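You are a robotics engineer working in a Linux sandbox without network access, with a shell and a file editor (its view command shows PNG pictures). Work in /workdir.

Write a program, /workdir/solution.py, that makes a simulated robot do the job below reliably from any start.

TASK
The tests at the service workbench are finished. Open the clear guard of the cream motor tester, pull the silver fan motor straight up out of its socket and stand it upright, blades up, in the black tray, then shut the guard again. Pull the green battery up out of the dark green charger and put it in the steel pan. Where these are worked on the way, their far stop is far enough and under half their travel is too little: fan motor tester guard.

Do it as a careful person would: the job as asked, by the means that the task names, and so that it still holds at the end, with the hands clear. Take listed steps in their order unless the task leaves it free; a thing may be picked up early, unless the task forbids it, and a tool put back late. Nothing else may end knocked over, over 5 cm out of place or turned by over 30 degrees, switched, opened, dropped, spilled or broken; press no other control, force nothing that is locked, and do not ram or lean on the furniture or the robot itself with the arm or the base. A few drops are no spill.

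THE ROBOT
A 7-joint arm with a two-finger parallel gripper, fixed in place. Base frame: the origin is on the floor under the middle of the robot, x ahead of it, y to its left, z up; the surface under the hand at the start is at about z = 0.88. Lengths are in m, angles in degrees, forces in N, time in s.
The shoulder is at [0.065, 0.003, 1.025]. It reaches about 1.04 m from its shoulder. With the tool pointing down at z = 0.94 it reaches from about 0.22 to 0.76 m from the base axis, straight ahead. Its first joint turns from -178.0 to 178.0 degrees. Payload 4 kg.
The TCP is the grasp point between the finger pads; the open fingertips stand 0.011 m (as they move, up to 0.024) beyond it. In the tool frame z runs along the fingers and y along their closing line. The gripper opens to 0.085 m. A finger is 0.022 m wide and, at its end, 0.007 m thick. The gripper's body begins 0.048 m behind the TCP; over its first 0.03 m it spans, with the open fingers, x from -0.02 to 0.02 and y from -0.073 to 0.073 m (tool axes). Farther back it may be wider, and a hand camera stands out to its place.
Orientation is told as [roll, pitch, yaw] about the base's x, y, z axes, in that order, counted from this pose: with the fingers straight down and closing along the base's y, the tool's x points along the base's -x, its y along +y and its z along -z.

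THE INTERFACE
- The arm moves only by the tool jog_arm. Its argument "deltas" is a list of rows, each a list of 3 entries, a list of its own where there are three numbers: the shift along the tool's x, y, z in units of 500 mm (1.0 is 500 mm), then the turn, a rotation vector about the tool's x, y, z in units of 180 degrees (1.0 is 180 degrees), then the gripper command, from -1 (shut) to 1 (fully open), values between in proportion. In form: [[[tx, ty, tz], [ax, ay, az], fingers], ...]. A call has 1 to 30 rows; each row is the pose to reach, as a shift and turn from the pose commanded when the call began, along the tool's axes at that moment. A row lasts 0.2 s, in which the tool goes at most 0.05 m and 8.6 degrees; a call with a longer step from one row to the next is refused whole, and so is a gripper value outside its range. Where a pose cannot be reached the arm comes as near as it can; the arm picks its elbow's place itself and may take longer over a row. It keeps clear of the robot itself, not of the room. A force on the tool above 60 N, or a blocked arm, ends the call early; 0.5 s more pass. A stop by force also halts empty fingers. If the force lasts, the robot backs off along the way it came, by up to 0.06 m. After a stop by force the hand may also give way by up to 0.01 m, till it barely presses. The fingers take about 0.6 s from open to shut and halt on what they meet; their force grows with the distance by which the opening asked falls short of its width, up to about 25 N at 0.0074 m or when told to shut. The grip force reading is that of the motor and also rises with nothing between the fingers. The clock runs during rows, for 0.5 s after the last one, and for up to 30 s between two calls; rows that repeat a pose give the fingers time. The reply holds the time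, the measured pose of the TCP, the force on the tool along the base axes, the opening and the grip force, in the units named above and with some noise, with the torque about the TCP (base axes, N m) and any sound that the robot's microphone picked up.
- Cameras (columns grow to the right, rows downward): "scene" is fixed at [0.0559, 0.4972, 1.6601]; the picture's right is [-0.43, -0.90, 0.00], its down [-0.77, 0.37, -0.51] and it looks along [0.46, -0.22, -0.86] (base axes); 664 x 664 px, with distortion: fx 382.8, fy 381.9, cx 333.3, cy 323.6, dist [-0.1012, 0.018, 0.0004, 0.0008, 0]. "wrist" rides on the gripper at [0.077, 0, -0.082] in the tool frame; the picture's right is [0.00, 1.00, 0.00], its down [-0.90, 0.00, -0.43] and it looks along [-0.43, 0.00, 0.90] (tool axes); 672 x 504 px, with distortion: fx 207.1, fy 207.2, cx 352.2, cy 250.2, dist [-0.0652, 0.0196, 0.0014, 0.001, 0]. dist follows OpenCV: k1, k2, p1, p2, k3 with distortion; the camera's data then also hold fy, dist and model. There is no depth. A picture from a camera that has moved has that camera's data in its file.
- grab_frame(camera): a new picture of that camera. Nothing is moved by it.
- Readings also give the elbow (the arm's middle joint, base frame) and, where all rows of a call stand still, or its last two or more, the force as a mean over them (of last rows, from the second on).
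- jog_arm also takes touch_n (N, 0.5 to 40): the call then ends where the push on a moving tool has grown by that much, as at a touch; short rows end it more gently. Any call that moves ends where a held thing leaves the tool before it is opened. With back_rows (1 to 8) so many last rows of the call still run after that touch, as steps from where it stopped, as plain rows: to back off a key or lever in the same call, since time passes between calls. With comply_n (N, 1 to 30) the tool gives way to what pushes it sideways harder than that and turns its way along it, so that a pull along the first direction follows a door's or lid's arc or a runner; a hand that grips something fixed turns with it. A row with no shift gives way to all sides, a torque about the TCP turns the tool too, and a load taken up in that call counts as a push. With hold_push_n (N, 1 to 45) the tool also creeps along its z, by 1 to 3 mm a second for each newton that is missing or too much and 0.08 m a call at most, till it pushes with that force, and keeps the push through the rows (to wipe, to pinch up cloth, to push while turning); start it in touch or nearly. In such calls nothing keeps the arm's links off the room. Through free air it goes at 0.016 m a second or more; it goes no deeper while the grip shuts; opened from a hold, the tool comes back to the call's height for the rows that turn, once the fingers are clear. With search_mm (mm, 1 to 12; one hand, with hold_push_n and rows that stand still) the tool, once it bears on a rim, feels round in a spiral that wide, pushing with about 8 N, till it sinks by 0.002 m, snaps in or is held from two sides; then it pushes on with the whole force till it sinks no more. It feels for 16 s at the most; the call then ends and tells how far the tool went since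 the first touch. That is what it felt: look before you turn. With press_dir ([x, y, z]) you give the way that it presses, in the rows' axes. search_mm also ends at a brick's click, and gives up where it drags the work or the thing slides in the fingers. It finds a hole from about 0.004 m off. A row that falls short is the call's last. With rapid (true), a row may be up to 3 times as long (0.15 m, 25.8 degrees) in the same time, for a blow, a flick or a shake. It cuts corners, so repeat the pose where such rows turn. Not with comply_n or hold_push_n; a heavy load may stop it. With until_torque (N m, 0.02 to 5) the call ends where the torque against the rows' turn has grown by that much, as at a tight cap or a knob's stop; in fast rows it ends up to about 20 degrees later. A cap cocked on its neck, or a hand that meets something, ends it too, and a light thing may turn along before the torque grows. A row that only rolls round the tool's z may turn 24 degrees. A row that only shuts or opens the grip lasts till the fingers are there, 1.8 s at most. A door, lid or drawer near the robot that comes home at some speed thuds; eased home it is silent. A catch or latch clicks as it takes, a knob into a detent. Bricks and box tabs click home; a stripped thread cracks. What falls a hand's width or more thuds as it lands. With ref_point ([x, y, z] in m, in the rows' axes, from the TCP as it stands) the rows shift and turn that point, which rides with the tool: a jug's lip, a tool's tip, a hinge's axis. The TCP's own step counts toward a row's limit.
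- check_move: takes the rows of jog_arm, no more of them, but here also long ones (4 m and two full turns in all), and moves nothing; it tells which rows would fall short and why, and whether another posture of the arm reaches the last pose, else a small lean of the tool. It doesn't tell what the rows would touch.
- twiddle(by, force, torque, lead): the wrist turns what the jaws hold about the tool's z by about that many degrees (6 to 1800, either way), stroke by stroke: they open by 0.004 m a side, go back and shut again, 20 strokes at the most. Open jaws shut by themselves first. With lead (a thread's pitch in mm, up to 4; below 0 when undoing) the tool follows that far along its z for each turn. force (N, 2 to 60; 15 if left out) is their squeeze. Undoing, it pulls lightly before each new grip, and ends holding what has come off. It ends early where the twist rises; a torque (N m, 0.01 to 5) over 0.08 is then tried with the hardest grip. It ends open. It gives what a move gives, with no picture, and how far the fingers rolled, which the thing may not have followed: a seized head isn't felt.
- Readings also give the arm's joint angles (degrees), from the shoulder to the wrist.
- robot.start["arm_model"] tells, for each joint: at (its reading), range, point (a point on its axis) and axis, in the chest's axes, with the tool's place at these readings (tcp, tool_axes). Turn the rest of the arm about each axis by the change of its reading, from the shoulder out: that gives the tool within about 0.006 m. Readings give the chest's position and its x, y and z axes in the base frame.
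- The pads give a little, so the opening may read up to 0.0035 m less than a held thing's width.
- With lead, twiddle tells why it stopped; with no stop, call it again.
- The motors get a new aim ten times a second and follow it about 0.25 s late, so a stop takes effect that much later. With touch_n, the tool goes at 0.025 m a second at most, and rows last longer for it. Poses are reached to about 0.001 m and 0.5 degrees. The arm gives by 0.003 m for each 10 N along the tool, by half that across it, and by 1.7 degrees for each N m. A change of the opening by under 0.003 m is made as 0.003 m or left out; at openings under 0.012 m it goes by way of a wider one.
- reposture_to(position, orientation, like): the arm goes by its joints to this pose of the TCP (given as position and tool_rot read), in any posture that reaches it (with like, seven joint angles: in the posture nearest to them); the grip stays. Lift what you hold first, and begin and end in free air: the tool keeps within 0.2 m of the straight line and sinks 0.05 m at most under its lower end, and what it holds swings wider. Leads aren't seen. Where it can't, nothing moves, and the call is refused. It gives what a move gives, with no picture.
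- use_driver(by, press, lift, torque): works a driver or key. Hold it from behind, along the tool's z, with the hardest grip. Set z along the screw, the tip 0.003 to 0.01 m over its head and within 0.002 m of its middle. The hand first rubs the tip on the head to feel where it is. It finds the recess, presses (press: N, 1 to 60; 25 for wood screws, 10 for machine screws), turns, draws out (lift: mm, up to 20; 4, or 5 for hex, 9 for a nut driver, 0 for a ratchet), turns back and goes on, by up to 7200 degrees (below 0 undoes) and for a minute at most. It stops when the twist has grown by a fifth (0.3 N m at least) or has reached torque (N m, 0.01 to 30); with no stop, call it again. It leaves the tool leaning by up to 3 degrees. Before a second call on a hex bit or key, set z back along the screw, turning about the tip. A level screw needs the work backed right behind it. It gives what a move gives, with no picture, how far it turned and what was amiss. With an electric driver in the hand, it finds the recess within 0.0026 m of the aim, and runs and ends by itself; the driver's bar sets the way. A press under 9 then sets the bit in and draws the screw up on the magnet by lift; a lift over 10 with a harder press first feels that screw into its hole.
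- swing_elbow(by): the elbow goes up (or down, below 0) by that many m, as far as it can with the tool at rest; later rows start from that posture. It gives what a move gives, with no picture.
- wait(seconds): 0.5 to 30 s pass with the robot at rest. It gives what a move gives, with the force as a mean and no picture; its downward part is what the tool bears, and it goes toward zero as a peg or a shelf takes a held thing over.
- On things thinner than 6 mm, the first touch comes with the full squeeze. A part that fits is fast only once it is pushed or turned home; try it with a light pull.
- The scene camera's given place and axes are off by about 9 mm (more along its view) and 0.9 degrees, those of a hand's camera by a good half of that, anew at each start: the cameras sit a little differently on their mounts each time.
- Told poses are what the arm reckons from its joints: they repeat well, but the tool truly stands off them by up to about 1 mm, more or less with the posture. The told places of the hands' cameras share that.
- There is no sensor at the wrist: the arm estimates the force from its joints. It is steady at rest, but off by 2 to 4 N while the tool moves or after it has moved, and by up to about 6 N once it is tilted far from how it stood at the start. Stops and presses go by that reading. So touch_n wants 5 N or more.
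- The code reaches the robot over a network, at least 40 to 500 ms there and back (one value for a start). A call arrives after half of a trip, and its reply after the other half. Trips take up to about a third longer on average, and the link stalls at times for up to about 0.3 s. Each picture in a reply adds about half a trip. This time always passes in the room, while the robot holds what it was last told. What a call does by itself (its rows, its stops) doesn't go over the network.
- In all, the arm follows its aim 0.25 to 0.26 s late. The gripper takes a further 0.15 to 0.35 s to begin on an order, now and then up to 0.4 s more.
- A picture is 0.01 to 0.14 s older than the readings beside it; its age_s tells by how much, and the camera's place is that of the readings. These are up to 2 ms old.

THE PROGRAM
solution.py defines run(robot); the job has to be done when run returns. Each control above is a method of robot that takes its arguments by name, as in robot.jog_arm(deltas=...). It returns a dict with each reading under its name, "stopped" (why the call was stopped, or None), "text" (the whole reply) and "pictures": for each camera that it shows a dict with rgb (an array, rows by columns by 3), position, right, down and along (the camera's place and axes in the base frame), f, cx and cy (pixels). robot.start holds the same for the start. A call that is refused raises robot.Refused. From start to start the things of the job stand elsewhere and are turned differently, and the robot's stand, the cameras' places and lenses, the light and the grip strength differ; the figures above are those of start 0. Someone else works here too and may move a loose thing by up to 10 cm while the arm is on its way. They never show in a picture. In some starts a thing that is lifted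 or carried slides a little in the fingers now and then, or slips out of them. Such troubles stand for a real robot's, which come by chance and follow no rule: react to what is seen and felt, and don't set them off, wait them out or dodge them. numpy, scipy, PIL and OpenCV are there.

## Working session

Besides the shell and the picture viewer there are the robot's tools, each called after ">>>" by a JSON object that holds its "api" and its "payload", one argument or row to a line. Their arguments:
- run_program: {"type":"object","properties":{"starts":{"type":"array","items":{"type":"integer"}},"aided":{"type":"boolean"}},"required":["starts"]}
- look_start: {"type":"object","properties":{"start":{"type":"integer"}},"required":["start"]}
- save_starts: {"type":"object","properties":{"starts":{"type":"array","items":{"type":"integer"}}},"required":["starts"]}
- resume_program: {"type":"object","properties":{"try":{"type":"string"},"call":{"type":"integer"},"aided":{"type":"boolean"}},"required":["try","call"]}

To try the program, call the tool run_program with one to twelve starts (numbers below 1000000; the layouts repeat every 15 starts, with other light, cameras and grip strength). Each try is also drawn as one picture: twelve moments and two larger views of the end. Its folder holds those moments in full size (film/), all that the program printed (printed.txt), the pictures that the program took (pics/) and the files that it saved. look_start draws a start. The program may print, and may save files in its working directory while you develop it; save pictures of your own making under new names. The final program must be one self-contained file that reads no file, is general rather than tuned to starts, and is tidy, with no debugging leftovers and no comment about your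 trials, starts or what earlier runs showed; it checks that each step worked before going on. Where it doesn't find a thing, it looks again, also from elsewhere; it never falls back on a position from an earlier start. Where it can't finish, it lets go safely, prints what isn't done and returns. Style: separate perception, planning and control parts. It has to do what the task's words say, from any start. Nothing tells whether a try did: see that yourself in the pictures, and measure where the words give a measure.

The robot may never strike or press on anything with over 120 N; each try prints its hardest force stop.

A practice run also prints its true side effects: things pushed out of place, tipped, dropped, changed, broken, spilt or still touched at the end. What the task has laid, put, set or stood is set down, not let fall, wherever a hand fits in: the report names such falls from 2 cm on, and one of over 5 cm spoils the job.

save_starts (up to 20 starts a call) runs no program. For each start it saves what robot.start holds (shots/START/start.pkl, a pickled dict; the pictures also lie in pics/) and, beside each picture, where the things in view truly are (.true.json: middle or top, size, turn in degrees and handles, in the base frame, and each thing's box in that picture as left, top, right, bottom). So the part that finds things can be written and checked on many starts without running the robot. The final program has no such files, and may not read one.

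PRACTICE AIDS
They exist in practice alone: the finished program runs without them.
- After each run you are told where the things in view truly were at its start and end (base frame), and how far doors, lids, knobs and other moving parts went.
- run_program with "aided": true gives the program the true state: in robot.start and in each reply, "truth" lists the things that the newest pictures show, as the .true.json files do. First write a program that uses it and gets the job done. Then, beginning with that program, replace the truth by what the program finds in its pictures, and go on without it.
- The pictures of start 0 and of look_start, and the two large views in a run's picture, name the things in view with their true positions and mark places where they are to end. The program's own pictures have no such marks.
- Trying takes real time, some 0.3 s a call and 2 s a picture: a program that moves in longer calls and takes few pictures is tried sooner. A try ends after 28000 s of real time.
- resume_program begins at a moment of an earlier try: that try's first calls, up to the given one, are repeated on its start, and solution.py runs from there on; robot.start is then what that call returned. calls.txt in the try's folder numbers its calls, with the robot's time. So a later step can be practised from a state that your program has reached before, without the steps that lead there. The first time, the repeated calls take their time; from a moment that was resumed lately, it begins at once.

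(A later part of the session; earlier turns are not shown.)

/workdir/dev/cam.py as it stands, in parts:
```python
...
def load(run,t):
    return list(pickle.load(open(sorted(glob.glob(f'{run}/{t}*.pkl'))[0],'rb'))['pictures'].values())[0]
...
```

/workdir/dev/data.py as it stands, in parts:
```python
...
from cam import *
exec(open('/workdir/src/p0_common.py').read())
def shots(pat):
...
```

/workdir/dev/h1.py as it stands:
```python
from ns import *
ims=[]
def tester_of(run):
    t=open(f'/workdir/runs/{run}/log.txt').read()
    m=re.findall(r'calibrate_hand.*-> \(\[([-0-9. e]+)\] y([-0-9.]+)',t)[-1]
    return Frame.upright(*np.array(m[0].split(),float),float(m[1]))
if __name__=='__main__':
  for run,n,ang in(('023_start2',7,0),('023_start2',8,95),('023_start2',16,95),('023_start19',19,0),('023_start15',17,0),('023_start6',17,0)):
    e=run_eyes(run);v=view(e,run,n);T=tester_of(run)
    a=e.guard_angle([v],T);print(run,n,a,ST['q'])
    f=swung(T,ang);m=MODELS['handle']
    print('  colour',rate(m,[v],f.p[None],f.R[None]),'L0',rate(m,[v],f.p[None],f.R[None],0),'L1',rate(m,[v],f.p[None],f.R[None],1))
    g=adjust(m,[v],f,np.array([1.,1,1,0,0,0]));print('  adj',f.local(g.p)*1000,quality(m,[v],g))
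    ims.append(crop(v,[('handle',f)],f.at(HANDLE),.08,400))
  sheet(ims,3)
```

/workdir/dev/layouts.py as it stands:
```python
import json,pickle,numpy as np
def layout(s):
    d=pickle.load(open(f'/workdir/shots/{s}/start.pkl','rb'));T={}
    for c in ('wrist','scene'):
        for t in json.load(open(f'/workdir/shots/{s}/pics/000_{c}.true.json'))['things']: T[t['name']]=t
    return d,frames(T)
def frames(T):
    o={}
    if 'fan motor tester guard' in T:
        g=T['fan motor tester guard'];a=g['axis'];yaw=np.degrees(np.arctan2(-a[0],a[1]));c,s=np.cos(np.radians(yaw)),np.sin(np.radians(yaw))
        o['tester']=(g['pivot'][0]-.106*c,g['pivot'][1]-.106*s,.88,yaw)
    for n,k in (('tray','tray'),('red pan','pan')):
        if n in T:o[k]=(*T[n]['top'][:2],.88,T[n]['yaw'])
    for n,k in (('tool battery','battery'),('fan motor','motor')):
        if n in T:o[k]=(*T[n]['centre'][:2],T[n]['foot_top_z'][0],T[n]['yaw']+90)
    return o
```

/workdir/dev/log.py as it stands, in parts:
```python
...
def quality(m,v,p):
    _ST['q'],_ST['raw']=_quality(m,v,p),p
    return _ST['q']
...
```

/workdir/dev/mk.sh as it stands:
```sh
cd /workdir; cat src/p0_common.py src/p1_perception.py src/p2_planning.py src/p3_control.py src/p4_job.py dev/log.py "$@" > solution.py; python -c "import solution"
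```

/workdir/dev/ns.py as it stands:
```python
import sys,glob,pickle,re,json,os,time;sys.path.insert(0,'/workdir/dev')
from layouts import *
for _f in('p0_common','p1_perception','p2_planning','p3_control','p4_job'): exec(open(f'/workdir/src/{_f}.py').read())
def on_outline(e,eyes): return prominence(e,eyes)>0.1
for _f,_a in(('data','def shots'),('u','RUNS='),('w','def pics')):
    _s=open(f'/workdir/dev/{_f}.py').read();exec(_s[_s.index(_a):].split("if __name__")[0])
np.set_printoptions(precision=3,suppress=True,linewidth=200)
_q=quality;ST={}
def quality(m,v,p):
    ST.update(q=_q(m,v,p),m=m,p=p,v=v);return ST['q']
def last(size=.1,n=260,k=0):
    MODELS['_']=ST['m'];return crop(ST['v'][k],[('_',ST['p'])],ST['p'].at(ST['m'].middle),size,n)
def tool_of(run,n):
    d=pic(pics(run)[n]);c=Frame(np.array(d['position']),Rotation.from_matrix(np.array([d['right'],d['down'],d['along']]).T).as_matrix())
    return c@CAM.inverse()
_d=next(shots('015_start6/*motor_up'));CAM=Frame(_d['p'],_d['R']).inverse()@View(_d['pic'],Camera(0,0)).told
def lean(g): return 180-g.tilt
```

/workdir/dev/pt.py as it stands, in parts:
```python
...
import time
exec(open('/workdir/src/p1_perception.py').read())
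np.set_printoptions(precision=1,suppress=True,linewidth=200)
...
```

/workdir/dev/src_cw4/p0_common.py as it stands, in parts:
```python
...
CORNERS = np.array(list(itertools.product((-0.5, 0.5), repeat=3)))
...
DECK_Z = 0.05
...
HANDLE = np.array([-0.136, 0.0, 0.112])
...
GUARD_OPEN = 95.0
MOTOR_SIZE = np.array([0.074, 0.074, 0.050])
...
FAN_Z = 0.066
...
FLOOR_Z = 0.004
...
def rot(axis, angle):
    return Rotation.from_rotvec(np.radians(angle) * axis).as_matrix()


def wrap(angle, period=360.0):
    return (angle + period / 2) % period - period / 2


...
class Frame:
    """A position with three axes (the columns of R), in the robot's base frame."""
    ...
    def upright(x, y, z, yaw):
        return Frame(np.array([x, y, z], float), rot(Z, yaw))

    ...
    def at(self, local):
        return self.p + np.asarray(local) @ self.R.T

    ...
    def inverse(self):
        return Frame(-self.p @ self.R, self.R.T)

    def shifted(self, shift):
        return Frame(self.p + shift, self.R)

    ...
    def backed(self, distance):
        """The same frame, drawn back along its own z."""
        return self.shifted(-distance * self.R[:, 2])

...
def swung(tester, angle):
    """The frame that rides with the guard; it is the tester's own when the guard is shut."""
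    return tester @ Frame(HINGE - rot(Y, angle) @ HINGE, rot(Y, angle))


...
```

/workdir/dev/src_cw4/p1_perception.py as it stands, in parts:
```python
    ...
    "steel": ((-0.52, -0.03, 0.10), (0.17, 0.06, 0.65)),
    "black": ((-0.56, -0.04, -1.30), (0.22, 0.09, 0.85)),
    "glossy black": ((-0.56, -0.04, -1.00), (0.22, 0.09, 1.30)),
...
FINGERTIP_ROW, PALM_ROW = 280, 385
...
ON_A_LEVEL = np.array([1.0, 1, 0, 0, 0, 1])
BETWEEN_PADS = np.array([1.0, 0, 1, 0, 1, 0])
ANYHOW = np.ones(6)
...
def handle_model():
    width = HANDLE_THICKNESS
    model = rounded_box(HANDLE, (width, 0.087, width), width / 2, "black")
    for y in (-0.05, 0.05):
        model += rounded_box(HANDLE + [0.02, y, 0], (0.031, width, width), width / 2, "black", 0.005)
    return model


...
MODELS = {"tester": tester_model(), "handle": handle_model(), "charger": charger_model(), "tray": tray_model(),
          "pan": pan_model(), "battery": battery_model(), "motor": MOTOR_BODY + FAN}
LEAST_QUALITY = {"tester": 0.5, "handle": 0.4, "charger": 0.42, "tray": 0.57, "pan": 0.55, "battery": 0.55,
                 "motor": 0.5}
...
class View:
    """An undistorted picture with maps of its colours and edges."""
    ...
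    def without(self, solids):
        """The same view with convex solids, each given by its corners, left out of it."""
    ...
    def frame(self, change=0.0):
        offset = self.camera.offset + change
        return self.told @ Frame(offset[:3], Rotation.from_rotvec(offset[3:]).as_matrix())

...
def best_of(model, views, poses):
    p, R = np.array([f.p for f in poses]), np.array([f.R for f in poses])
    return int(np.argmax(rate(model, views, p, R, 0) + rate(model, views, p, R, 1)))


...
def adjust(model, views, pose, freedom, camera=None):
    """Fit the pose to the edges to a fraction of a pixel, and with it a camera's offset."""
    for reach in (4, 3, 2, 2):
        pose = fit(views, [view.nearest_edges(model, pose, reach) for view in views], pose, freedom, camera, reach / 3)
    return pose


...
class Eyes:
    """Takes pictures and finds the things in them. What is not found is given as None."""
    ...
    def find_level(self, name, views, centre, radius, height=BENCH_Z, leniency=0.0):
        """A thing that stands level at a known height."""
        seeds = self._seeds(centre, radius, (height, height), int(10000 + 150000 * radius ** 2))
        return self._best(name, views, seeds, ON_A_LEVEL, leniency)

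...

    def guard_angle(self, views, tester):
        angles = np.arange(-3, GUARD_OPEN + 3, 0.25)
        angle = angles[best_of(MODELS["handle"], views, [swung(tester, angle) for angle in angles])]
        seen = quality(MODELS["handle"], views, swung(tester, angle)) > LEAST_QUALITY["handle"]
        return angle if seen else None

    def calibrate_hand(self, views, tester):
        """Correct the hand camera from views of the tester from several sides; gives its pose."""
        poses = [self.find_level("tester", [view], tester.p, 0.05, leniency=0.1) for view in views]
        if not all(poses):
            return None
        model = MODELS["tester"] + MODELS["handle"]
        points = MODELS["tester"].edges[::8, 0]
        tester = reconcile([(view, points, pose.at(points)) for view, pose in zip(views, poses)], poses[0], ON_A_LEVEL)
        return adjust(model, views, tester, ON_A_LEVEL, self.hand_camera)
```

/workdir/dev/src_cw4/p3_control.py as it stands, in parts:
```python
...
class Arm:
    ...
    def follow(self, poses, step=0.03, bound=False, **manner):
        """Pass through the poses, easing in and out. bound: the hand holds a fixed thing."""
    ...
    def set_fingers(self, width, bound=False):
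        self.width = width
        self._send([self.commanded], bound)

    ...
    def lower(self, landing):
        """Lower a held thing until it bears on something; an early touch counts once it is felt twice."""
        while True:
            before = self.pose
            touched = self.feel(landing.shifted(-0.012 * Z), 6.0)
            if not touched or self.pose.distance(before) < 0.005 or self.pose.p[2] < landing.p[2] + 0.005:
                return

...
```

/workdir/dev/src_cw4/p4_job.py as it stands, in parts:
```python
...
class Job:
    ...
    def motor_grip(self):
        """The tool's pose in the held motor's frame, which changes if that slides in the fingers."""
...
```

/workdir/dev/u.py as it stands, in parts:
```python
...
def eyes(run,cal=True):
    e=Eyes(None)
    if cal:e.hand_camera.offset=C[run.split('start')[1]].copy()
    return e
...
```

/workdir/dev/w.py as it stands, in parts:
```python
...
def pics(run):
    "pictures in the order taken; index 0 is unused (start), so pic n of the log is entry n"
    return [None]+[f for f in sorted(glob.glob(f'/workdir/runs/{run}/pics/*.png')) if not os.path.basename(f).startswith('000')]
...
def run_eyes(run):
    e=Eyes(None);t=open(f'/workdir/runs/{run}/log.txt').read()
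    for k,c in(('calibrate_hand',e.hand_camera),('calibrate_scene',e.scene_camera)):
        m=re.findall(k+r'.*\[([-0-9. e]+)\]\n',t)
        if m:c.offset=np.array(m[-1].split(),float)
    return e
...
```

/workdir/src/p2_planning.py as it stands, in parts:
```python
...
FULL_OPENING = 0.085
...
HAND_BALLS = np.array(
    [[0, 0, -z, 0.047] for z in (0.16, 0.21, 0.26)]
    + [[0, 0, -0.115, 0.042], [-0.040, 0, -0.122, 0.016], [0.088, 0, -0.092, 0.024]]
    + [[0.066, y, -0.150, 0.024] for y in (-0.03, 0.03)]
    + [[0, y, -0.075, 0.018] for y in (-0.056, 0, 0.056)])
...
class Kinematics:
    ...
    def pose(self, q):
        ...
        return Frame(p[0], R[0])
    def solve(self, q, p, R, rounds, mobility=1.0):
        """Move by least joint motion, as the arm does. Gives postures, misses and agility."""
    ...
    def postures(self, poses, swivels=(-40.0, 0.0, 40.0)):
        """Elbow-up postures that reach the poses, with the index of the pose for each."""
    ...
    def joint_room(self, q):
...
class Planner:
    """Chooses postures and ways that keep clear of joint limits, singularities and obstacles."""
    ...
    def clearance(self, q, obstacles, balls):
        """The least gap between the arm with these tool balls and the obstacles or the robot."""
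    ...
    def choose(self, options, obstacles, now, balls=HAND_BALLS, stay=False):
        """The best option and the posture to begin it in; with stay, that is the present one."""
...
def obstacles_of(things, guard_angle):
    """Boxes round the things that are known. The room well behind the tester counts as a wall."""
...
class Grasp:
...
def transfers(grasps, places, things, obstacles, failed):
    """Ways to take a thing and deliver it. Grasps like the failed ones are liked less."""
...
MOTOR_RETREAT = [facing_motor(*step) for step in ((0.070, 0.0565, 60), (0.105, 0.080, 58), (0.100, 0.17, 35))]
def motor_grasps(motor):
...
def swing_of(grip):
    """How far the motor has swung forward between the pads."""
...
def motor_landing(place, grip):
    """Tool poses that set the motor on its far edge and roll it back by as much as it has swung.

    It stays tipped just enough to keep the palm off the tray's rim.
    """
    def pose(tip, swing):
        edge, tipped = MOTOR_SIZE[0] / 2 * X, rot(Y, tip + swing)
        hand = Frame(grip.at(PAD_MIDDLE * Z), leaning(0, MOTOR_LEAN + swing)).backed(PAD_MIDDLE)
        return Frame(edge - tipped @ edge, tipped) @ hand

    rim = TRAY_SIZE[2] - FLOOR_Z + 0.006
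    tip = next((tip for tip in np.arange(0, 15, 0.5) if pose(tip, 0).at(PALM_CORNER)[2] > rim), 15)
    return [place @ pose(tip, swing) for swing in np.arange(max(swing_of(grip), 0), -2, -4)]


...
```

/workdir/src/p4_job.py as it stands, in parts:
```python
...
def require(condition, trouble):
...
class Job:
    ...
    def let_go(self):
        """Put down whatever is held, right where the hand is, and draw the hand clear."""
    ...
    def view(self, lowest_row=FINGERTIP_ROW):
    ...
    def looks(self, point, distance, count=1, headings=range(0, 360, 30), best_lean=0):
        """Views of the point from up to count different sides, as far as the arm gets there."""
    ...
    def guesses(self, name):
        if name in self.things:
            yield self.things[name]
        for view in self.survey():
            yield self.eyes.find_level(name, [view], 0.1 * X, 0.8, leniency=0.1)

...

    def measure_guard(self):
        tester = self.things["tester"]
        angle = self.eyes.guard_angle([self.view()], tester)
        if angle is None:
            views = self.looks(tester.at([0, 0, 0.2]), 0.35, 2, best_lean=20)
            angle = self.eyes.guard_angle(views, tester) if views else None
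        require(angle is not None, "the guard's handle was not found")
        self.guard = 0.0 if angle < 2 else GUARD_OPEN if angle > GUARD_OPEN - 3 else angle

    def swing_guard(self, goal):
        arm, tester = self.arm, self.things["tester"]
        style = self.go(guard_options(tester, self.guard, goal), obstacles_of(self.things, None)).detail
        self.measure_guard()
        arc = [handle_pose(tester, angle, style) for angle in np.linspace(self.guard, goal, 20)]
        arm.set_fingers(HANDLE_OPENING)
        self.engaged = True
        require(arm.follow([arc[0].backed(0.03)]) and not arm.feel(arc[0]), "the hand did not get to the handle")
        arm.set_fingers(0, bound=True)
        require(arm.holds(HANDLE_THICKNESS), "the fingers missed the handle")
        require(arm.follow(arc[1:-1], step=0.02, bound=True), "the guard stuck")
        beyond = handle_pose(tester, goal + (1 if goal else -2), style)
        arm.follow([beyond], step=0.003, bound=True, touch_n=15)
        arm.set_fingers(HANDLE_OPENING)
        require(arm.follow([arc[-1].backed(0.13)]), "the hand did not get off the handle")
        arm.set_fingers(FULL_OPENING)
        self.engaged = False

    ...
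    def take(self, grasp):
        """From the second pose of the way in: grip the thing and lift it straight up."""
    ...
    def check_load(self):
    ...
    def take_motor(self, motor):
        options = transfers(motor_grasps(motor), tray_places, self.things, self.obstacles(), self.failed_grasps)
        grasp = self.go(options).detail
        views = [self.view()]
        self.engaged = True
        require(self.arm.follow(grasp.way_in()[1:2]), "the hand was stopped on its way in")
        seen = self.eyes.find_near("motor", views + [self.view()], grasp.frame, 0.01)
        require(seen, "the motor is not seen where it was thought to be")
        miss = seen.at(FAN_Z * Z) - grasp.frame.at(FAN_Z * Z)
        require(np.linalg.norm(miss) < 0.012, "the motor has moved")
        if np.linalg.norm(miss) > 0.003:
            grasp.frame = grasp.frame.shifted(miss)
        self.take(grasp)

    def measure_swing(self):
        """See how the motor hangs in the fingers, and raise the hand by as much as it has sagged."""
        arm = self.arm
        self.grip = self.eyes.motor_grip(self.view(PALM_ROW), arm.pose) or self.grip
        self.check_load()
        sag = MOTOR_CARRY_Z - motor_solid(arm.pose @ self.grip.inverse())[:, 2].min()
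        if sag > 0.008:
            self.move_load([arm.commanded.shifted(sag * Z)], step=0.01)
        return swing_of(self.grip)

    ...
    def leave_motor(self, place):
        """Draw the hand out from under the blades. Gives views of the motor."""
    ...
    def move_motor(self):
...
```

View /workdir/dev/v.png

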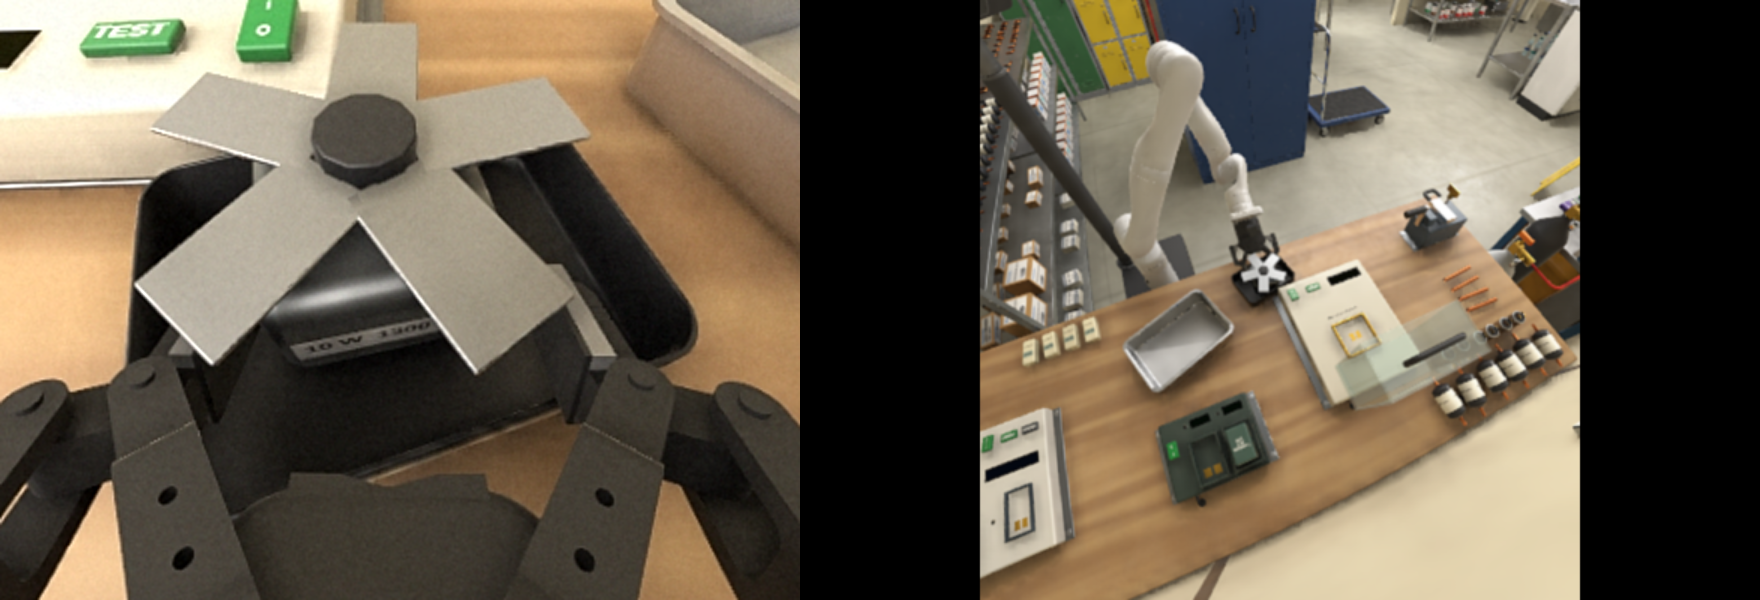

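```bash
cd /workdir/dev && cat > k1.py <<'EOF'
from ns import *
def safeties(self, options, obstacles, balls=HAND_BALLS):
    q, index = self.kinematics.postures([option.poses[0] for option in options])
    p = np.array([[f.p for f in option.poses] for option in options])[index]
    R = np.array([[f.R for f in option.poses] for option in options])[index]
    S=np.ones((len(q),4))*9
    for k in range(p.shape[1]):
        q, miss, agility = self.kinematics.solve(q, p[:, k], R[:, k], 5)
        S=np.minimum(S,np.array([(0.004 - miss) / 0.002, (self.kinematics.joint_room(q) - 3) / 12,(agility - 0.015) / 0.045, self.clearance(q, obstacles, balls) / 0.025]).T)
    return index,S
if __name__=='__main__':
  for s in range(15):
    d,L=layout(s);pl=Planner(d);th={k:Frame.upright(*L[k]) for k in('tester','tray','pan')};th['charger']=th['tester']@Frame.upright(.125,-.355,0,0)
    obs=obstacles_of(th,95);m=th['tester'].shifted(DECK_Z*Z)
    opts=transfers(motor_grasps(m),tray_places,th,obs,[])
    idx,S=safeties(pl,opts,obs);sm=S.min(1)
    turn=np.array([round(wrap((opts[i].poses[-1]@MOTOR_RETREAT[-1].inverse()).yaw-th['tray'].yaw-90,180)) for i in idx])
    out=''
    for t in(0,8,16):
        k=np.flatnonzero(np.abs(turn)==t);b=k[sm[k].argmax()];out+=' | %d: %.2f (%s)'%(t,sm[b],'mjac'[S[b].argmin()])
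    o,q=pl.choose(opts,obs,np.array(d['joint angles']))
    print(s,out,'chosen',round(wrap((o.poses[-1]@MOTOR_RETREAT[-1].inverse()).yaw-th['tray'].yaw-90,180)),th['tray'].p[:2])
EOF
python k1.py
```

```text
0  | 0: 1.06 (c) | 8: 0.92 (c) | 16: 0.81 (c) chosen 0 [0.29  0.352]
1  | 0: -0.23 (j) | 8: 0.37 (j) | 16: 0.59 (c) chosen 16 [ 0.382 -0.161]
2  | 0: 0.60 (j) | 8: 0.75 (a) | 16: 0.81 (c) chosen 16 [ 0.294 -0.179]
3  | 0: 1.06 (c) | 8: 0.92 (c) | 16: 0.81 (c) chosen 0 [0.294 0.554]
4  | 0: -0.10 (j) | 8: 0.49 (j) | 16: 0.81 (c) chosen -16 [ 0.36  -0.205]
5  | 0: 1.02 (c) | 8: 0.92 (c) | 16: 0.65 (j) chosen 0 [0.203 0.432]
6  | 0: 0.29 (j) | 8: 0.79 (j) | 16: 0.78 (c) chosen -8 [ 0.29  -0.137]
7  | 0: -0.67 (j) | 8: 0.00 (j) | 16: 0.61 (j) chosen 16 [0.21  0.376]
8  | 0: 0.39 (j) | 8: 0.52 (c) | 16: 0.36 (c) chosen 8 [0.225 0.467]
9  | 0: 1.06 (c) | 8: 0.92 (c) | 16: 0.81 (c) chosen 0 [ 0.55  -0.185]
10  | 0: 0.71 (j) | 8: 0.92 (c) | 16: 0.81 (c) chosen 8 [0.223 0.401]
11  | 0: 1.06 (c) | 8: 0.92 (c) | 16: 0.81 (c) chosen 0 [0.233 0.48 ]
12  | 0: 1.06 (c) | 8: 0.92 (c) | 16: 0.81 (c) chosen 0 [ 0.446 -0.186]
13  | 0: 0.21 (j) | 8: 0.78 (c) | 16: 0.58 (c) chosen 8 [0.267 0.394]
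14  | 0: 0.84 (j) | 8: 0.92 (c) | 16: 0.56 (j) chosen 0 [0.237 0.187]
```

```bash
cd /workdir && cat > dev/stub.py <<'EOF'

import re,pickle,os
def dev_job(robot,run,guard=95.0):
    s=int(run.split('start')[1]);d=pickle.load(open(f'/workdir/shots/{s%15}/start.pkl','rb'))
    st=dict(robot.start);st['pictures']=robot.grab_frame(camera='scene')['pictures']
    if 'arm_model' not in st: st['arm_model']=d['arm_model']
    class R:
        start=st
        def __getattr__(s,n): return getattr(robot,n)
    job=Job(R());t=open(f'/workdir/runs/{run}/log.txt').read()
    fr=lambda m:Frame.upright(*np.array(m[0].split(),float),float(m[1]))
    job.things['tester']=fr(re.findall(r'calibrate_hand.*-> \(\[([-0-9. e]+)\] y([-0-9.]+)',t)[-1])
    job.eyes.hand_camera.offset=np.array(re.findall(r'calibrate_hand.*\[([-0-9. e]+)\]\n',t)[-1].split(),float)
    for n in('charger','pan','tray'):
        job.things[n]=fr(re.findall(r'find_level %s.* 0.15 -> \(\[([-0-9. e]+)\] y([-0-9.]+)'%n,t)[0])
    job.guard=guard
    return job
def holding_motor(job):
    job.arm.width=0;job.engaged=True
    job.load=motor_grasps(job.things['tester'].shifted(DECK_Z*Z))[0];job.grip=job.load.grip
def say(job,tag):
    r=job.arm.reply;print(tag,job.arm.pose.p,'op',r['opening'],'F',r['force'],r['stopped'])
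EOF
cat > dev/x3.py <<'EOF'

def run(robot):
    job=dev_job(robot,'023_start19');holding_motor(job);arm=job.arm
    place=Frame.upright(.36,-.209,.884,-92.3);g=job.grip
    edge,tipped=MOTOR_SIZE[0]/2*X,rot(Y,TIP)
    land=place@Frame(edge-tipped@edge,tipped)@g
    arm.follow([land.shifted(.045*Z)],step=.01);arm.lower(land);say(job,'down %s'%land.p)
    robot.grab_frame(camera='wrist')
    for w in WIDTHS:
        arm.set_fingers(w);say(job,'open');robot.grab_frame(camera='wrist')
    job.load=None
    views=job.leave_motor(place);say(job,'left')
TIP=9;WIDTHS=(.085,)
EOF
sh dev/mk.sh dev/stub.py dev/x3.py
```

```text
(no output)
```

>>> {"api": "resume_program", "payload": {
  "try": "023_start19",
  "call": 61
}}

```text
start 19: the program ran to its end; ended at 135 s after 13 calls; force stops 0; side effects: none; picture: runs/025_start19/film.png
truly, at the start (base frame, m): fan motor tester guard middle [0.51, -0.47, 1.0], turned to -0.0 degrees (shut 0.0, open 95.0); fan motor middle [0.51, -0.475, 0.959], turned -180.0 degrees; tray top [0.36, -0.205, 0.884], turned 14.0 degrees; tool battery middle [0.155, -0.6, 0.94], turned -180.0 degrees; red pan top [0.088, -0.301, 0.884], turned -159.0 degrees; deli tray middle [0.36, -0.205, 0.9], turned 14.0 degrees; fan motor tester test key middle [0.47, -0.305, 0.934], slid to -0.0 (shut 0.0, open 0.003); fan motor tester power switch middle [0.41, -0.305, 0.936], turned to -7.0 degrees (shut -7.0, open 7.0)
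truly, at the end (base frame, m): fan motor tester guard middle [0.51, -0.61, 1.089], turned to 95.0 degrees (shut 0.0, open 95.0); fan motor middle [0.365, -0.208, 0.913], turned 177.0 degrees; tool battery middle [0.155, -0.6, 0.94], turned -180.0 degrees; red pan top [0.088, -0.301, 0.884], turned -159.0 degrees; fan motor blades middle [0.365, -0.208, 0.95], turned to 25.6 degrees (shut 0.0, open 360.0); deli tray middle [0.361, -0.206, 0.9], turned 13.0 degrees; fan motor tester power switch middle [0.41, -0.305, 0.936], turned to -7.0 degrees (shut -7.0, open 7.0); fan motor tester test key middle [0.47, -0.305, 0.934], slid to -0.0 (shut 0.0, open 0.003); drip pan middle [0.088, -0.301, 0.907], turned -159.0 degrees
truly, parts that move: fan motor tester guard turns from 0 (shut) to 95 (open) degrees: -0 at the start, -0 to 95 on the way, 95 at the end; fan motor tester test key slides from 0 (shut) to 3 (open) mm: -0 at the start, -0 to -0 on the way, -0 at the end; fan motor tester power switch turns from -7 (shut) to 7 (open) degrees: -7 at the start, -7 to -7 on the way, -7 at the end; fan motor blades turns from 0 (shut) to 360 (open) degrees: 0 at the start, -1.3 to 25.6 on the way, 25.6 at the end; flaring tool screw turns from 0 (shut) to 720 (open) degrees: 0 at the start, 0 to 0 on the way, 0 at the end; battery charger power switch turns from -7 (shut) to 7 (open) degrees: -7 at the start, -7 to -7 on the way, -7 at the end; logger reader read key slides from 0 (shut) to 3 (open) mm: -0 at the start, -0 to -0 on the way, -0 at the end; logger reader print key slides from 0 (shut) to 3 (open) mm: -0 at the start, -0 to -0 on the way, -0 at the end
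down [ 0.361 -0.189  0.925] [ 0.361 -0.189  0.93 ] op 0.0738 F [1.7, 1.7, -5.8] stopped in row 13: the force on the tool changed by as much as was asked; the commanded pose now lies on the row's line, as far along as the tool got
open [ 0.361 -0.189  0.929] op 0.0847 F [1.4, 1.4, -2.7] None
left [ 0.364 -0.109  1.053] op 0.0851 F [0.1, -0.2, 0.8] None
```

```bash
cd /workdir && python - <<'EOF'
import cv2,glob,numpy as np
fs=sorted(glob.glob('/workdir/runs/025_start19/pics/*wrist.png'));print(fs)
ims=[cv2.resize(cv2.imread(f)[170:420,190:520],(660,500),interpolation=cv2.INTER_CUBIC) for f in fs[:3]]
cv2.imwrite('/workdir/dev/v.png',np.hstack(ims))
EOF
```

```text
['/workdir/runs/025_start19/pics/079_wrist.png', '/workdir/runs/025_start19/pics/083_wrist.png', '/workdir/runs/025_start19/pics/086_wrist.png', '/workdir/runs/025_start19/pics/090_wrist.png', '/workdir/runs/025_start19/pics/094_wrist.png']
```

View /workdir/dev/v.png

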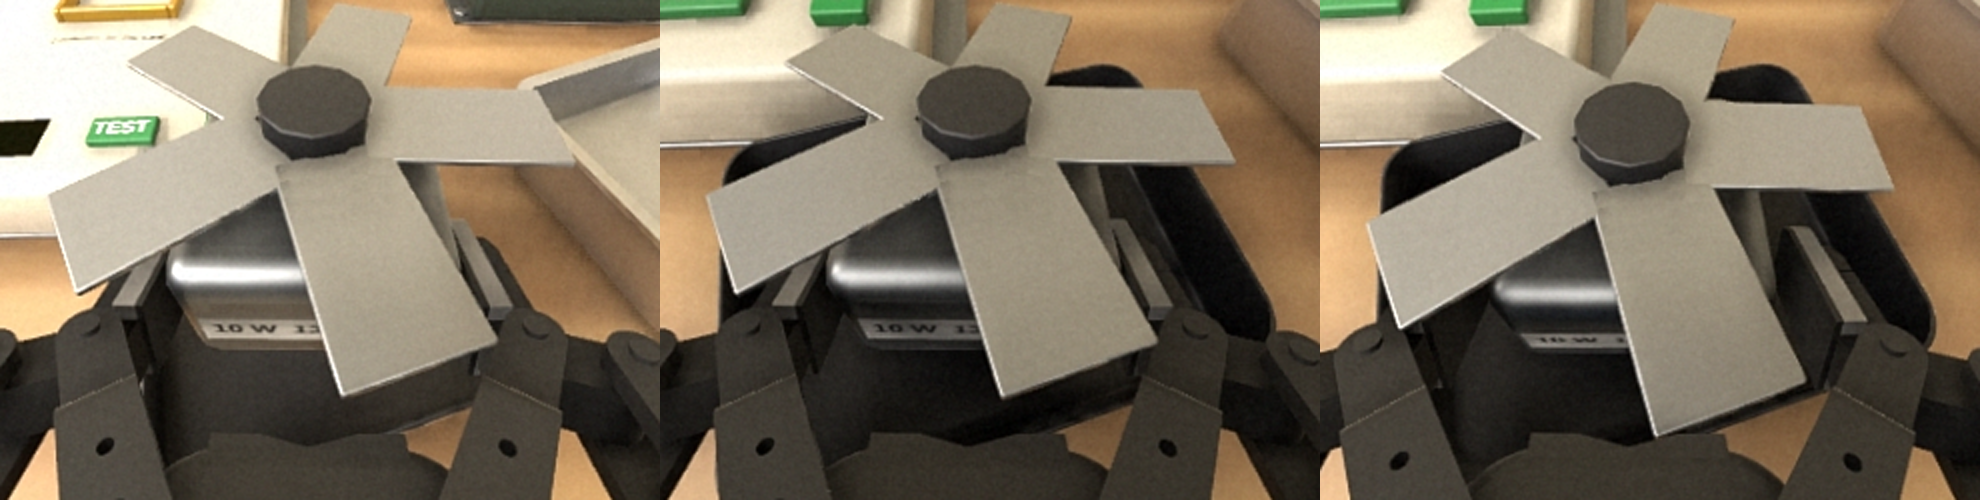

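```bash
cd /workdir && cat > dev/ed.py <<'EOF'
P0='/workdir/src/p0_common.py';P1='/workdir/src/p1_perception.py';P2='/workdir/src/p2_planning.py';P3='/workdir/src/p3_control.py';P4='/workdir/src/p4_job.py';L='/workdir/dev/log.py'
def sub(path, old, new):
    s=open(path).read()
    assert s.count(old)==1,(path,old,s.count(old))
    open(path,'w').write(s.replace(old,new))
def between(path, a, b, new):
    s=open(path).read()
    i=s.index(a); j=s.index(b,i)
    open(path,'w').write(s[:i]+new+s[j:])
EOF
cd dev && python - <<'EOF'
from ed import *
sub(P1,'"black": ((-0.56, -0.04, -1.30), (0.22, 0.09, 0.85)),','"matt black": ((-0.42, -0.03, -0.90), (0.22, 0.09, 0.75)),')
s=open(P1).read().replace('width / 2, "black"','width / 2, "matt black"');open(P1,'w').write(s)
sub(P1,'BETWEEN_PADS = ','UNTURNED = np.array([1.0, 1, 1, 0, 0, 0])\nBETWEEN_PADS = ')
between(P1,'    def guard_angle(','    def calibrate_hand','''    def guard_angle(self, views, tester):
        model, angles = MODELS["handle"], np.arange(-3, GUARD_OPEN + 3, 0.25)
        angle = angles[best_of(model, views, [swung(tester, angle) for angle in angles])]
        pose = adjust(model, views, swung(tester, angle), UNTURNED)
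        return angle if quality(model, views, pose) > LEAST_QUALITY["handle"] else None

''')
sub(P2,'TRAY_SIZE[2] - FLOOR_Z + 0.006','TRAY_SIZE[2] - FLOOR_Z + 0.011')
sub(P2,'keep the palm off','keep the hand off')
between(P4,'    def measure_guard(','    def swing_guard','''    def measure_guard(self):
        tester = self.things["tester"]
        angle = self.eyes.guard_angle([self.view()], tester)
        for guess, distance in ((GUARD_OPEN, 0.25), (0.0, 0.45), (GUARD_OPEN / 2, 0.32)):
            if angle is None:
                views = self.looks(swung(tester, guess).at(HANDLE), distance, best_lean=35)
                angle = self.eyes.guard_angle(views, tester) if views else None
        require(angle is not None, "the guard's handle was not found")
        self.guard = 0.0 if angle < 2 else GUARD_OPEN if angle > GUARD_OPEN - 3 else angle

''')
between(P4,'        require(seen, "the motor is not seen where','        self.take(grasp)','''        require(seen and seen.backed(-FAN_Z).distance(grasp.frame.backed(-FAN_Z)) < 0.012,
                "the motor is not where it was thought to be")
''')
sub(P4,'''        self.grip = self.eyes.motor_grip(self.view(PALM_ROW), arm.pose) or self.grip
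''','''        seen = self.eyes.motor_grip(self.view(PALM_ROW), arm.pose)
        if seen and (seen.distance(self.grip) > 0.009 or swing_of(seen) > swing_of(self.grip) + 6):
            self.grip = seen
''')
EOF
cat > h4.py <<'EOF'
from h1 import *
for f in sorted(glob.glob('/workdir/runs/02[0-3]*/log.txt')):
    run=f.split('/')[-2];t=open(f).read()
    if 'calibrate_hand' not in t: continue
    e=run_eyes(run);T=tester_of(run);out=[]
    for n in range(1,len(pics(run))):
        if 'wrist' not in pics(run)[n]: continue
        tl=tool_of(run,n);d=[np.linalg.norm(swung(T,a).at(HANDLE)-tl.p) for a in(0,95)]
        if min(abs(x-.133) for x in d)<.008:
            v=view(e,run,n);a=e.guard_angle([v],T);q=ST['q']
            e.guard_angle([v.without([swung(T,95*(d[1]<d[0])).at(HANDLE+[.012,0,0]+CORNERS*[.06,.13,.03])])],T)
            out.append('%d:%s q%.2f (%.2f)'%(n,a,q,ST['q']))
    print(run,*out,sep='  ')
EOF
python h4.py
```

```text
020_start10  14:0.5 q0.92 (0.03)  15:95.0 q0.95 (0.12)  24:94.0 q0.91 (0.00)  25:0.5 q0.83 (0.00)
021_start0  7:0.5 q0.93 (0.04)  8:95.0 q0.92 (0.00)  16:94.75 q0.82 (0.46)  17:0.0 q0.72 (0.01)
021_start12  7:0.0 q0.94 (-0.05)  8:94.5 q0.96 (0.05)  22:95.5 q0.89 (-0.08)  23:-0.25 q0.86 (0.01)
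021_start5  7:0.5 q0.91 (0.12)  8:95.25 q0.93 (0.00)  16:95.25 q0.87 (0.09)  17:-0.25 q0.81 (0.00)
022_start13  7:0.0 q0.91 (0.15)  8:94.25 q0.93 (-0.22)  22:94.25 q0.93 (0.00)  23:0.5 q0.91 (-0.00)
022_start14  9:0.0 q0.98 (0.06)  10:95.25 q0.96 (0.15)  18:95.25 q0.96 (0.05)  19:0.25 q0.95 (0.00)
022_start16  7:0.0 q0.93 (0.14)  8:94.5 q0.94 (0.03)  22:94.5 q0.95 (0.06)  23:0.25 q0.93 (0.04)
022_start17  7:0.0 q0.92 (0.03)  8:94.75 q0.94 (0.00)  22:95.0 q0.93 (0.00)  23:0.25 q0.92 (0.03)
022_start18  7:0.5 q0.91 (0.18)  8:94.25 q0.93 (0.00)  16:95.25 q0.92 (0.00)  17:0.5 q0.91 (0.12)
022_start19  9:0.0 q0.93 (0.03)  10:94.75 q0.93 (0.00)
023_start15  7:0.25 q0.91 (0.14)  8:94.75 q0.90 (-0.29)  16:94.5 q0.74 (0.45)  17:1.25 q0.77 (0.03)
023_start19  9:0.0 q0.93 (0.03)  10:94.75 q0.93 (0.00)  18:94.5 q0.86 (0.37)  19:0.0 q0.85 (-0.03)
023_start2  7:0.0 q0.92 (0.16)  8:95.0 q0.93 (-0.06)  16:94.5 q0.80 (-0.02)
023_start6  7:0.0 q0.94 (0.00)  8:95.0 q0.96 (0.12)  16:94.5 q0.90 (0.09)  17:0.75 q0.91 (0.04)
```

```bash
cd /workdir/dev && python - <<'EOF'
from ed import *
sub(P1,'"handle": 0.4,','"handle": 0.55,')
sub(P4,'0.0 if angle < 2 else','0.0 if angle < 3 else')
EOF
ls ../shots; cat > s1.py <<'EOF'
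from ns import *
SZ={'tester':([-.04,0,.08],[.36,.28,.16]),'charger':([-.025,-.06,.04],[.19,.23,.09]),'tray':([0,0,.02],[.17,.125,.05]),'pan':([0,0,.03],[.26,.18,.06])}
for s in map(int,sys.argv[1:]):
    d,_=layout(s);L=layout(s%15)[1];th={k:Frame.upright(*L[k]) for k in('tester','tray','pan')};th['charger']=th['tester']@Frame.upright(.125,-.355,0,0)
    e=Eyes(None);v=View(d['pictures']['scene'],e.scene_camera);out=[]
    for k,f in th.items():
        e.find_level(k,[v],.1*X,.8,leniency=.1);q=ST['q'];err=ST['p'].distance(f)
        e.find_level(k,[v.without([f.at(SZ[k][0]+CORNERS*SZ[k][1])])],.1*X,.8)
        out.append('%s q%.2f %s(%.2f)'%(k,q,'' if err<.04 else 'WRONG ',ST['q']))
    print(s,*out,sep='  ',flush=True)
EOF
A=$(ls ../shots | sort -n); (timeout 550 python s1.py $(echo "$A" | awk 'NR%2') > s1a.txt &  timeout 550 python s1.py $(echo "$A" | awk 'NR%2==0') > s1b.txt; wait); sort -n s1a.txt s1b.txt
```

```text
0
1
10
11
12
13
14
2
3
4
5
6
7
8
9
0  tester q0.85 (0.28)  tray q0.83 (0.53)  pan q0.73 (0.50)  charger q0.54 (0.18)
1  tester q0.77 (0.20)  tray q0.55 (0.46)  pan q0.77 (0.58)  charger q0.62 (0.36)
2  tester q0.61 (0.12)  tray q0.59 (0.46)  pan q0.79 (0.49)  charger q0.55 (0.26)
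3  tester q0.76 (0.25)  tray q0.83 (0.47)  pan q0.71 (0.56)  charger q0.44 (0.18)
4  tester q0.62 (0.19)  tray q0.65 (0.47)  pan q0.75 (0.40)  charger q0.66 (0.30)
5  tester q0.87 (0.28)  tray q0.81 (0.51)  pan q0.84 (0.49)  charger q0.61 (0.27)
6  tester q0.51 (0.18)  tray q0.67 (0.53)  pan q0.74 (0.65)  charger q0.60 (0.40)
7  tester q0.83 (0.28)  tray q0.74 (0.40)  pan q0.70 (0.40)  charger q0.50 (0.35)
8  tester q0.83 (0.27)  tray q0.79 (0.50)  pan q0.64 (0.46)  charger q0.48 (0.22)
9  tester q0.65 (0.12)  tray q0.61 (0.38)  pan q0.50 (0.47)  charger q0.56 (0.38)
10  tester q0.87 (0.26)  tray q0.79 (0.46)  pan q0.63 (0.40)  charger q0.50 (0.23)
11  tester q0.85 (0.16)  tray q0.82 (0.51)  pan q0.70 (0.46)  charger q0.53 (0.34)
12  tester q0.70 (0.25)  tray q0.60 (0.41)  pan q0.72 (0.38)  charger q0.59 (0.27)
13  tester q0.77 (0.24)  tray q0.72 (0.48)  pan q0.65 (0.52)  charger q0.49 (0.22)
14  tester q0.86 (0.27)  tray q0.77 (0.44)  pan q0.64 (0.45)  charger q0.44 (0.25)
```

```bash
cd /workdir/dev && python - <<'EOF'
from ed import *
sub(P1,'"tester": 0.5,','"tester": 0.42,')
sub(P4,'0.1 * X, 0.8, leniency=0.1)','0.1 * X, 0.8, leniency=0.15)')
EOF
sed -n 52,64p ../runs/022_start19/calls.txt; grep -n "carry\|take" ../runs/022_start19/log.txt | head -5
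cat > x4.py <<'EOF'

def from_holding(job,sabotage=None):
    holding_motor(job)
    take,locate=job.take_motor,job.locate
    def first_take(m):
        job.take_motor=take;job.locate=locate
        if sabotage: sabotage(job)
    job.take_motor=first_take;job.locate=lambda *a:None
    try: job.move_motor();print('motor done')
    except Unfinished as e: print('FAILED',e);job.let_go()
EOF
cat > x5.py <<'EOF'

def run(robot):
    from_holding(dev_job(robot,'022_start19'))
EOF
sh mk.sh dev/stub.py dev/x4.py dev/x5.py
```

```text
52 98.1 s jog_arm
53 99.4 s jog_arm
54 102.4 s jog_arm
55 105.1 s jog_arm
56 106.9 s jog_arm
57 112.4 s jog_arm
58 113.5 s wait
59 113.6 s grab_frame
60 115.2 s wait
61 115.3 s grab_frame
62 117.3 s jog_arm
63 118.8 s jog_arm
64 120.0 s jog_arm
30:t107 take Grasp -> None op 0.0738 tcp [ 0.51  -0.449  0.993]
32:t112 carry function -> ([ 0.361 -0.209  0.884] y-92.2 t0.0) op 0.0738 tcp [ 0.361 -0.184  0.994]
43:t127 carry RAISED it slipped out of the fingers
```

>>> {"api": "resume_program", "payload": {
  "try": "022_start19",
  "call": 58
}}

```text
start 19: the program ran to its end; ended at 265 s after 79 calls; force stops 0; side effects: none; picture: runs/026_start19/film.png
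truly, at the start (base frame, m): fan motor tester guard middle [0.51, -0.47, 1.0], turned to -0.0 degrees (shut 0.0, open 95.0); fan motor middle [0.51, -0.475, 0.959], turned -180.0 degrees; tray top [0.36, -0.205, 0.884], turned 14.0 degrees; tool battery middle [0.155, -0.6, 0.94], turned -180.0 degrees; red pan top [0.088, -0.301, 0.884], turned -159.0 degrees; deli tray middle [0.36, -0.205, 0.9], turned 14.0 degrees; fan motor tester test key middle [0.47, -0.305, 0.934], slid to -0.0 (shut 0.0, open 0.003); fan motor tester power switch middle [0.41, -0.305, 0.936], turned to -7.0 degrees (shut -7.0, open 7.0)
truly, at the end (base frame, m): fan motor tester guard middle [0.51, -0.61, 1.089], turned to 95.0 degrees (shut 0.0, open 95.0); fan motor middle [0.365, -0.199, 0.913], turned 174.0 degrees; tool battery middle [0.155, -0.6, 0.94], turned -180.0 degrees; red pan top [0.088, -0.301, 0.884], turned -159.0 degrees; fan motor blades middle [0.365, -0.199, 0.95], turned to 49.6 degrees (shut 0.0, open 360.0); deli tray middle [0.359, -0.206, 0.9], turned 12.0 degrees; fan motor tester power switch middle [0.41, -0.305, 0.936], turned to -7.0 degrees (shut -7.0, open 7.0); fan motor tester test key middle [0.47, -0.305, 0.934], slid to -0.0 (shut 0.0, open 0.003); drip pan middle [0.088, -0.301, 0.907], turned -159.0 degrees
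truly, parts that move: fan motor tester guard turns from 0 (shut) to 95 (open) degrees: -0 at the start, -0 to 95 on the way, 95 at the end; fan motor tester test key slides from 0 (shut) to 3 (open) mm: -0 at the start, -0 to -0 on the way, -0 at the end; fan motor tester power switch turns from -7 (shut) to 7 (open) degrees: -7 at the start, -7 to -7 on the way, -7 at the end; fan motor blades turns from 0 (shut) to 360 (open) degrees: 0 at the start, -2.9 to 49.6 on the way, 49.6 at the end; flaring tool screw turns from 0 (shut) to 720 (open) degrees: 0 at the start, 0 to 0 on the way, 0 at the end; battery charger power switch turns from -7 (shut) to 7 (open) degrees: -7 at the start, -7 to -7 on the way, -7 at the end; logger reader read key slides from 0 (shut) to 3 (open) mm: -0 at the start, -0 to -0 on the way, -0 at the end; logger reader print key slides from 0 (shut) to 3 (open) mm: -0 at the start, -0 to -0 on the way, -0 at the end
Looking again, because the motor had to be put down for a new grip.
motor done
```

```bash
cd /workdir && cut -c1-170 $(ls -d runs/* | tail -1)/log.txt | grep -v route
```

```text
t114 __init__ R -> None op 0.0738 tcp [ 0.361 -0.184  0.994]
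t115 motor_grip -> ([-0.038  0.     0.044] y180.0 t70.4) q0.69
t118 measure_swing -> 45.6297337711368 op 0.0738 tcp [ 0.36  -0.184  1.054]
t120 motor_grip -> ([-0.037  0.     0.043] y180.0 t69.6) q0.71
t120 measure_swing -> 45.6297337711368 op 0.0738 tcp [ 0.361 -0.184  1.054]
t122 motor_grip -> ([-0.052  0.     0.041] y180.0 t53.0) q0.60
t124 measure_swing -> 63.01057424578755 op 0.0738 tcp [ 0.361 -0.183  1.069]
t124 choose cost 0.00 n27
t128 carry function -> ([ 0.545 -0.377  0.93 ] y-90.1 t0.0) op 0.0738 tcp [ 0.545 -0.352  1.068]
t129 motor_grip -> ([-0.038  0.     0.043] y180.0 t69.0) q0.73
t129 measure_swing -> 46.99348929530514 op 0.0738 tcp [ 0.545 -0.352  1.068]
t136   stop: stopped in row 16: the force on the tool changed by as much as was ask [] [ 0.546 -0.387  1.01 ] op 0.0738 [2.0, -0.4, -3.2]
t136 lower ([ 0.545 -0.387  1.014] y-90.1 t116.0) -> None [ 0.546 -0.387  1.01 ]
t144 set_down [13] 0.015 -> True op 0.0851 tcp [ 0.545 -0.329  0.979]
t152 let_go -> None op 0.0851 tcp [ 0.545 -0.269  1.1  ]
t168 choose RAISED it is out of reach 16
t168 find_loose motor [2] [ 0.546 -0.387  0.93 ] 0.15 -> ([ 0.546 -0.362  0.93 ] y0.8 t0.3) q0.71 pic8
t196 find_loose motor [3] [ 0.546 -0.362  0.967] 0.02 -> ([ 0.546 -0.362  0.93 ] y-94.1 t0.1) q0.74 pic11
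t196 seek motor [ 0.546 -0.387  1.01 ] -> [2] op 0.0851 tcp [ 0.587 -0.387  1.136]
t196 find_level tray [3] [ 0.359 -0.204  0.88 ] 0.11 -> None q0.21 raw([ 0.361 -0.206  0.88 ] y12.8 t0.0) pic11
t196 motor_stands ([ 0.546 -0.362  0.93 ] y-94.1 t0.1) [3] -> False op 0.0851 tcp [ 0.587 -0.387  1.136]
t214 find_level tray [1] [ 0.359 -0.204  0.88 ] 0.15 -> ([ 0.36  -0.204  0.88 ] y-166.3 t0.0) q0.83 pic12
t214 choose cost 0.16 n180
t227 find_near motor [2] ([ 0.546 -0.362  0.93 ] y-94.1 t0.1) 0.01 -> ([ 0.546 -0.363  0.93 ] y-89.1 t0.4) q0.72 pic14
t238 take Grasp -> None op 0.0738 tcp [ 0.548 -0.337  1.002]
t239 motor_grip -> ([-0.026  0.     0.033] y0.0 t108.4) q0.67
t241 measure_swing -> 7.63339295784273 op 0.0738 tcp [ 0.549 -0.336  1.012]
t241 choose cost 0.16 n45
t245 carry function -> ([ 0.361 -0.208  0.884] y-92.3 t0.0) op 0.0738 tcp [ 0.36  -0.184  1.01 ]
t246 motor_grip -> ([-0.026  0.     0.035] y0.0 t107.7) q0.68
t246 measure_swing -> 7.63339295784273 op 0.0738 tcp [ 0.36  -0.184  1.01 ]
t252   stop: stopped in row 14: the force on the tool changed by as much as was ask [] [ 0.361 -0.188  0.933] op 0.0738 [1.6, -1.2, -2.9]
t252 lower ([ 0.361 -0.188  0.931] y-92.3 t121.5) -> None [ 0.361 -0.188  0.933]
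t255 set_down [3] 0.015 -> True op 0.0851 tcp [ 0.361 -0.181  0.927]
t264 find_near motor [2] ([ 0.361 -0.204  0.884] y-92.3 t0.0) 0.03 -> ([ 0.365 -0.199  0.884] y168.9 t0.7) q0.74 pic18
t264 find_level tray [2] [ 0.36  -0.204  0.88 ] 0.11 -> ([ 0.36  -0.203  0.88 ] y-167.7 t0.0) q0.58 pic18
t264 motor_stands ([ 0.365 -0.199  0.884] y168.9 t0.7) [2] -> True op 0.0851 tcp [ 0.365 -0.105  1.054]
```

```bash
cd /workdir/dev && cat > x4b.py <<'EOF'

def dropper(shift,turn=0):
    def f(job):
        arm=job.arm
        arm.follow([arm.pose.shifted(.05*Z)]);p=arm.pose
        p=Frame(p.p+np.array([shift[0],shift[1],0]),rot(Z,turn)@p.R);arm.follow([p]);arm.follow([p.shifted((shift[2]-.05)*Z)])
        arm.set_fingers(FULL_OPENING);arm.set_fingers(0);job.check_load()
    return f
EOF
cat > x5.py <<'EOF'

def run(robot):
    from_holding(dev_job(robot,'022_start19'),dropper((.16,.03,.01)))
EOF
sh mk.sh dev/stub.py dev/x4.py dev/x4b.py dev/x5.py
cat > /workdir/dev/lg.sh <<'EOF'
cd /workdir; cut -c1-150 $(ls -d runs/* | tail -1)/log.txt | grep -v "route\|__init__\|choose cost\|motor_grip\|was ask"
EOF
```

```text
(no output)
```

>>> {"api": "resume_program", "payload": {
  "try": "022_start19",
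  "call": 58
}}

```text
start 19: the program ran to its end; ended at 438 s after 153 calls; force stops 0; side effects: none; picture: runs/027_start19/film.png
truly, at the start (base frame, m): fan motor tester guard middle [0.51, -0.47, 1.0], turned to -0.0 degrees (shut 0.0, open 95.0); fan motor middle [0.51, -0.475, 0.959], turned -180.0 degrees; tray top [0.36, -0.205, 0.884], turned 14.0 degrees; tool battery middle [0.155, -0.6, 0.94], turned -180.0 degrees; red pan top [0.088, -0.301, 0.884], turned -159.0 degrees; deli tray middle [0.36, -0.205, 0.9], turned 14.0 degrees; fan motor tester test key middle [0.47, -0.305, 0.934], slid to -0.0 (shut 0.0, open 0.003); fan motor tester power switch middle [0.41, -0.305, 0.936], turned to -7.0 degrees (shut -7.0, open 7.0)
truly, at the end (base frame, m): fan motor tester guard middle [0.51, -0.61, 1.089], turned to 95.0 degrees (shut 0.0, open 95.0); fan motor middle [0.359, -0.208, 0.913], turned -179.0 degrees; tool battery middle [0.155, -0.6, 0.94], turned -180.0 degrees; red pan top [0.088, -0.301, 0.884], turned -159.0 degrees; fan motor blades middle [0.359, -0.208, 0.95], turned to -53.9 degrees (shut 0.0, open 360.0); deli tray middle [0.36, -0.204, 0.9], turned 14.0 degrees; fan motor tester power switch middle [0.41, -0.305, 0.936], turned to -7.0 degrees (shut -7.0, open 7.0); fan motor tester test key middle [0.47, -0.305, 0.934], slid to -0.0 (shut 0.0, open 0.003); drip pan middle [0.088, -0.301, 0.907], turned -159.0 degrees
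truly, parts that move: fan motor tester guard turns from 0 (shut) to 95 (open) degrees: -0 at the start, -0 to 95 on the way, 95 at the end; fan motor tester test key slides from 0 (shut) to 3 (open) mm: -0 at the start, -0 to -0 on the way, -0 at the end; fan motor tester power switch turns from -7 (shut) to 7 (open) degrees: -7 at the start, -7 to -7 on the way, -7 at the end; fan motor blades turns from 0 (shut) to 360 (open) degrees: -1.9 at the start, -53.9 to -1.9 on the way, -53.9 at the end; flaring tool screw turns from 0 (shut) to 720 (open) degrees: 0 at the start, 0 to 0 on the way, 0 at the end; flaring tool clamp turns from 0 (shut) to 110 (open) degrees: -0 at the start, -0 to -0 on the way, -0 at the end; flaring tool wing nut turns from 0 (shut) to 180 (open) degrees: 0 at the start, 0 to 0 on the way, 0 at the end; flaring tool wing nut collar slides from 0 (shut) to 8 (open) mm: 0 at the start, 0 to 0 on the way, 0 at the end
Looking again, because it slipped out of the fingers.
Looking again, because it slipped out of the fingers.
Looking again, because it slipped out of the fingers.
motor done
```

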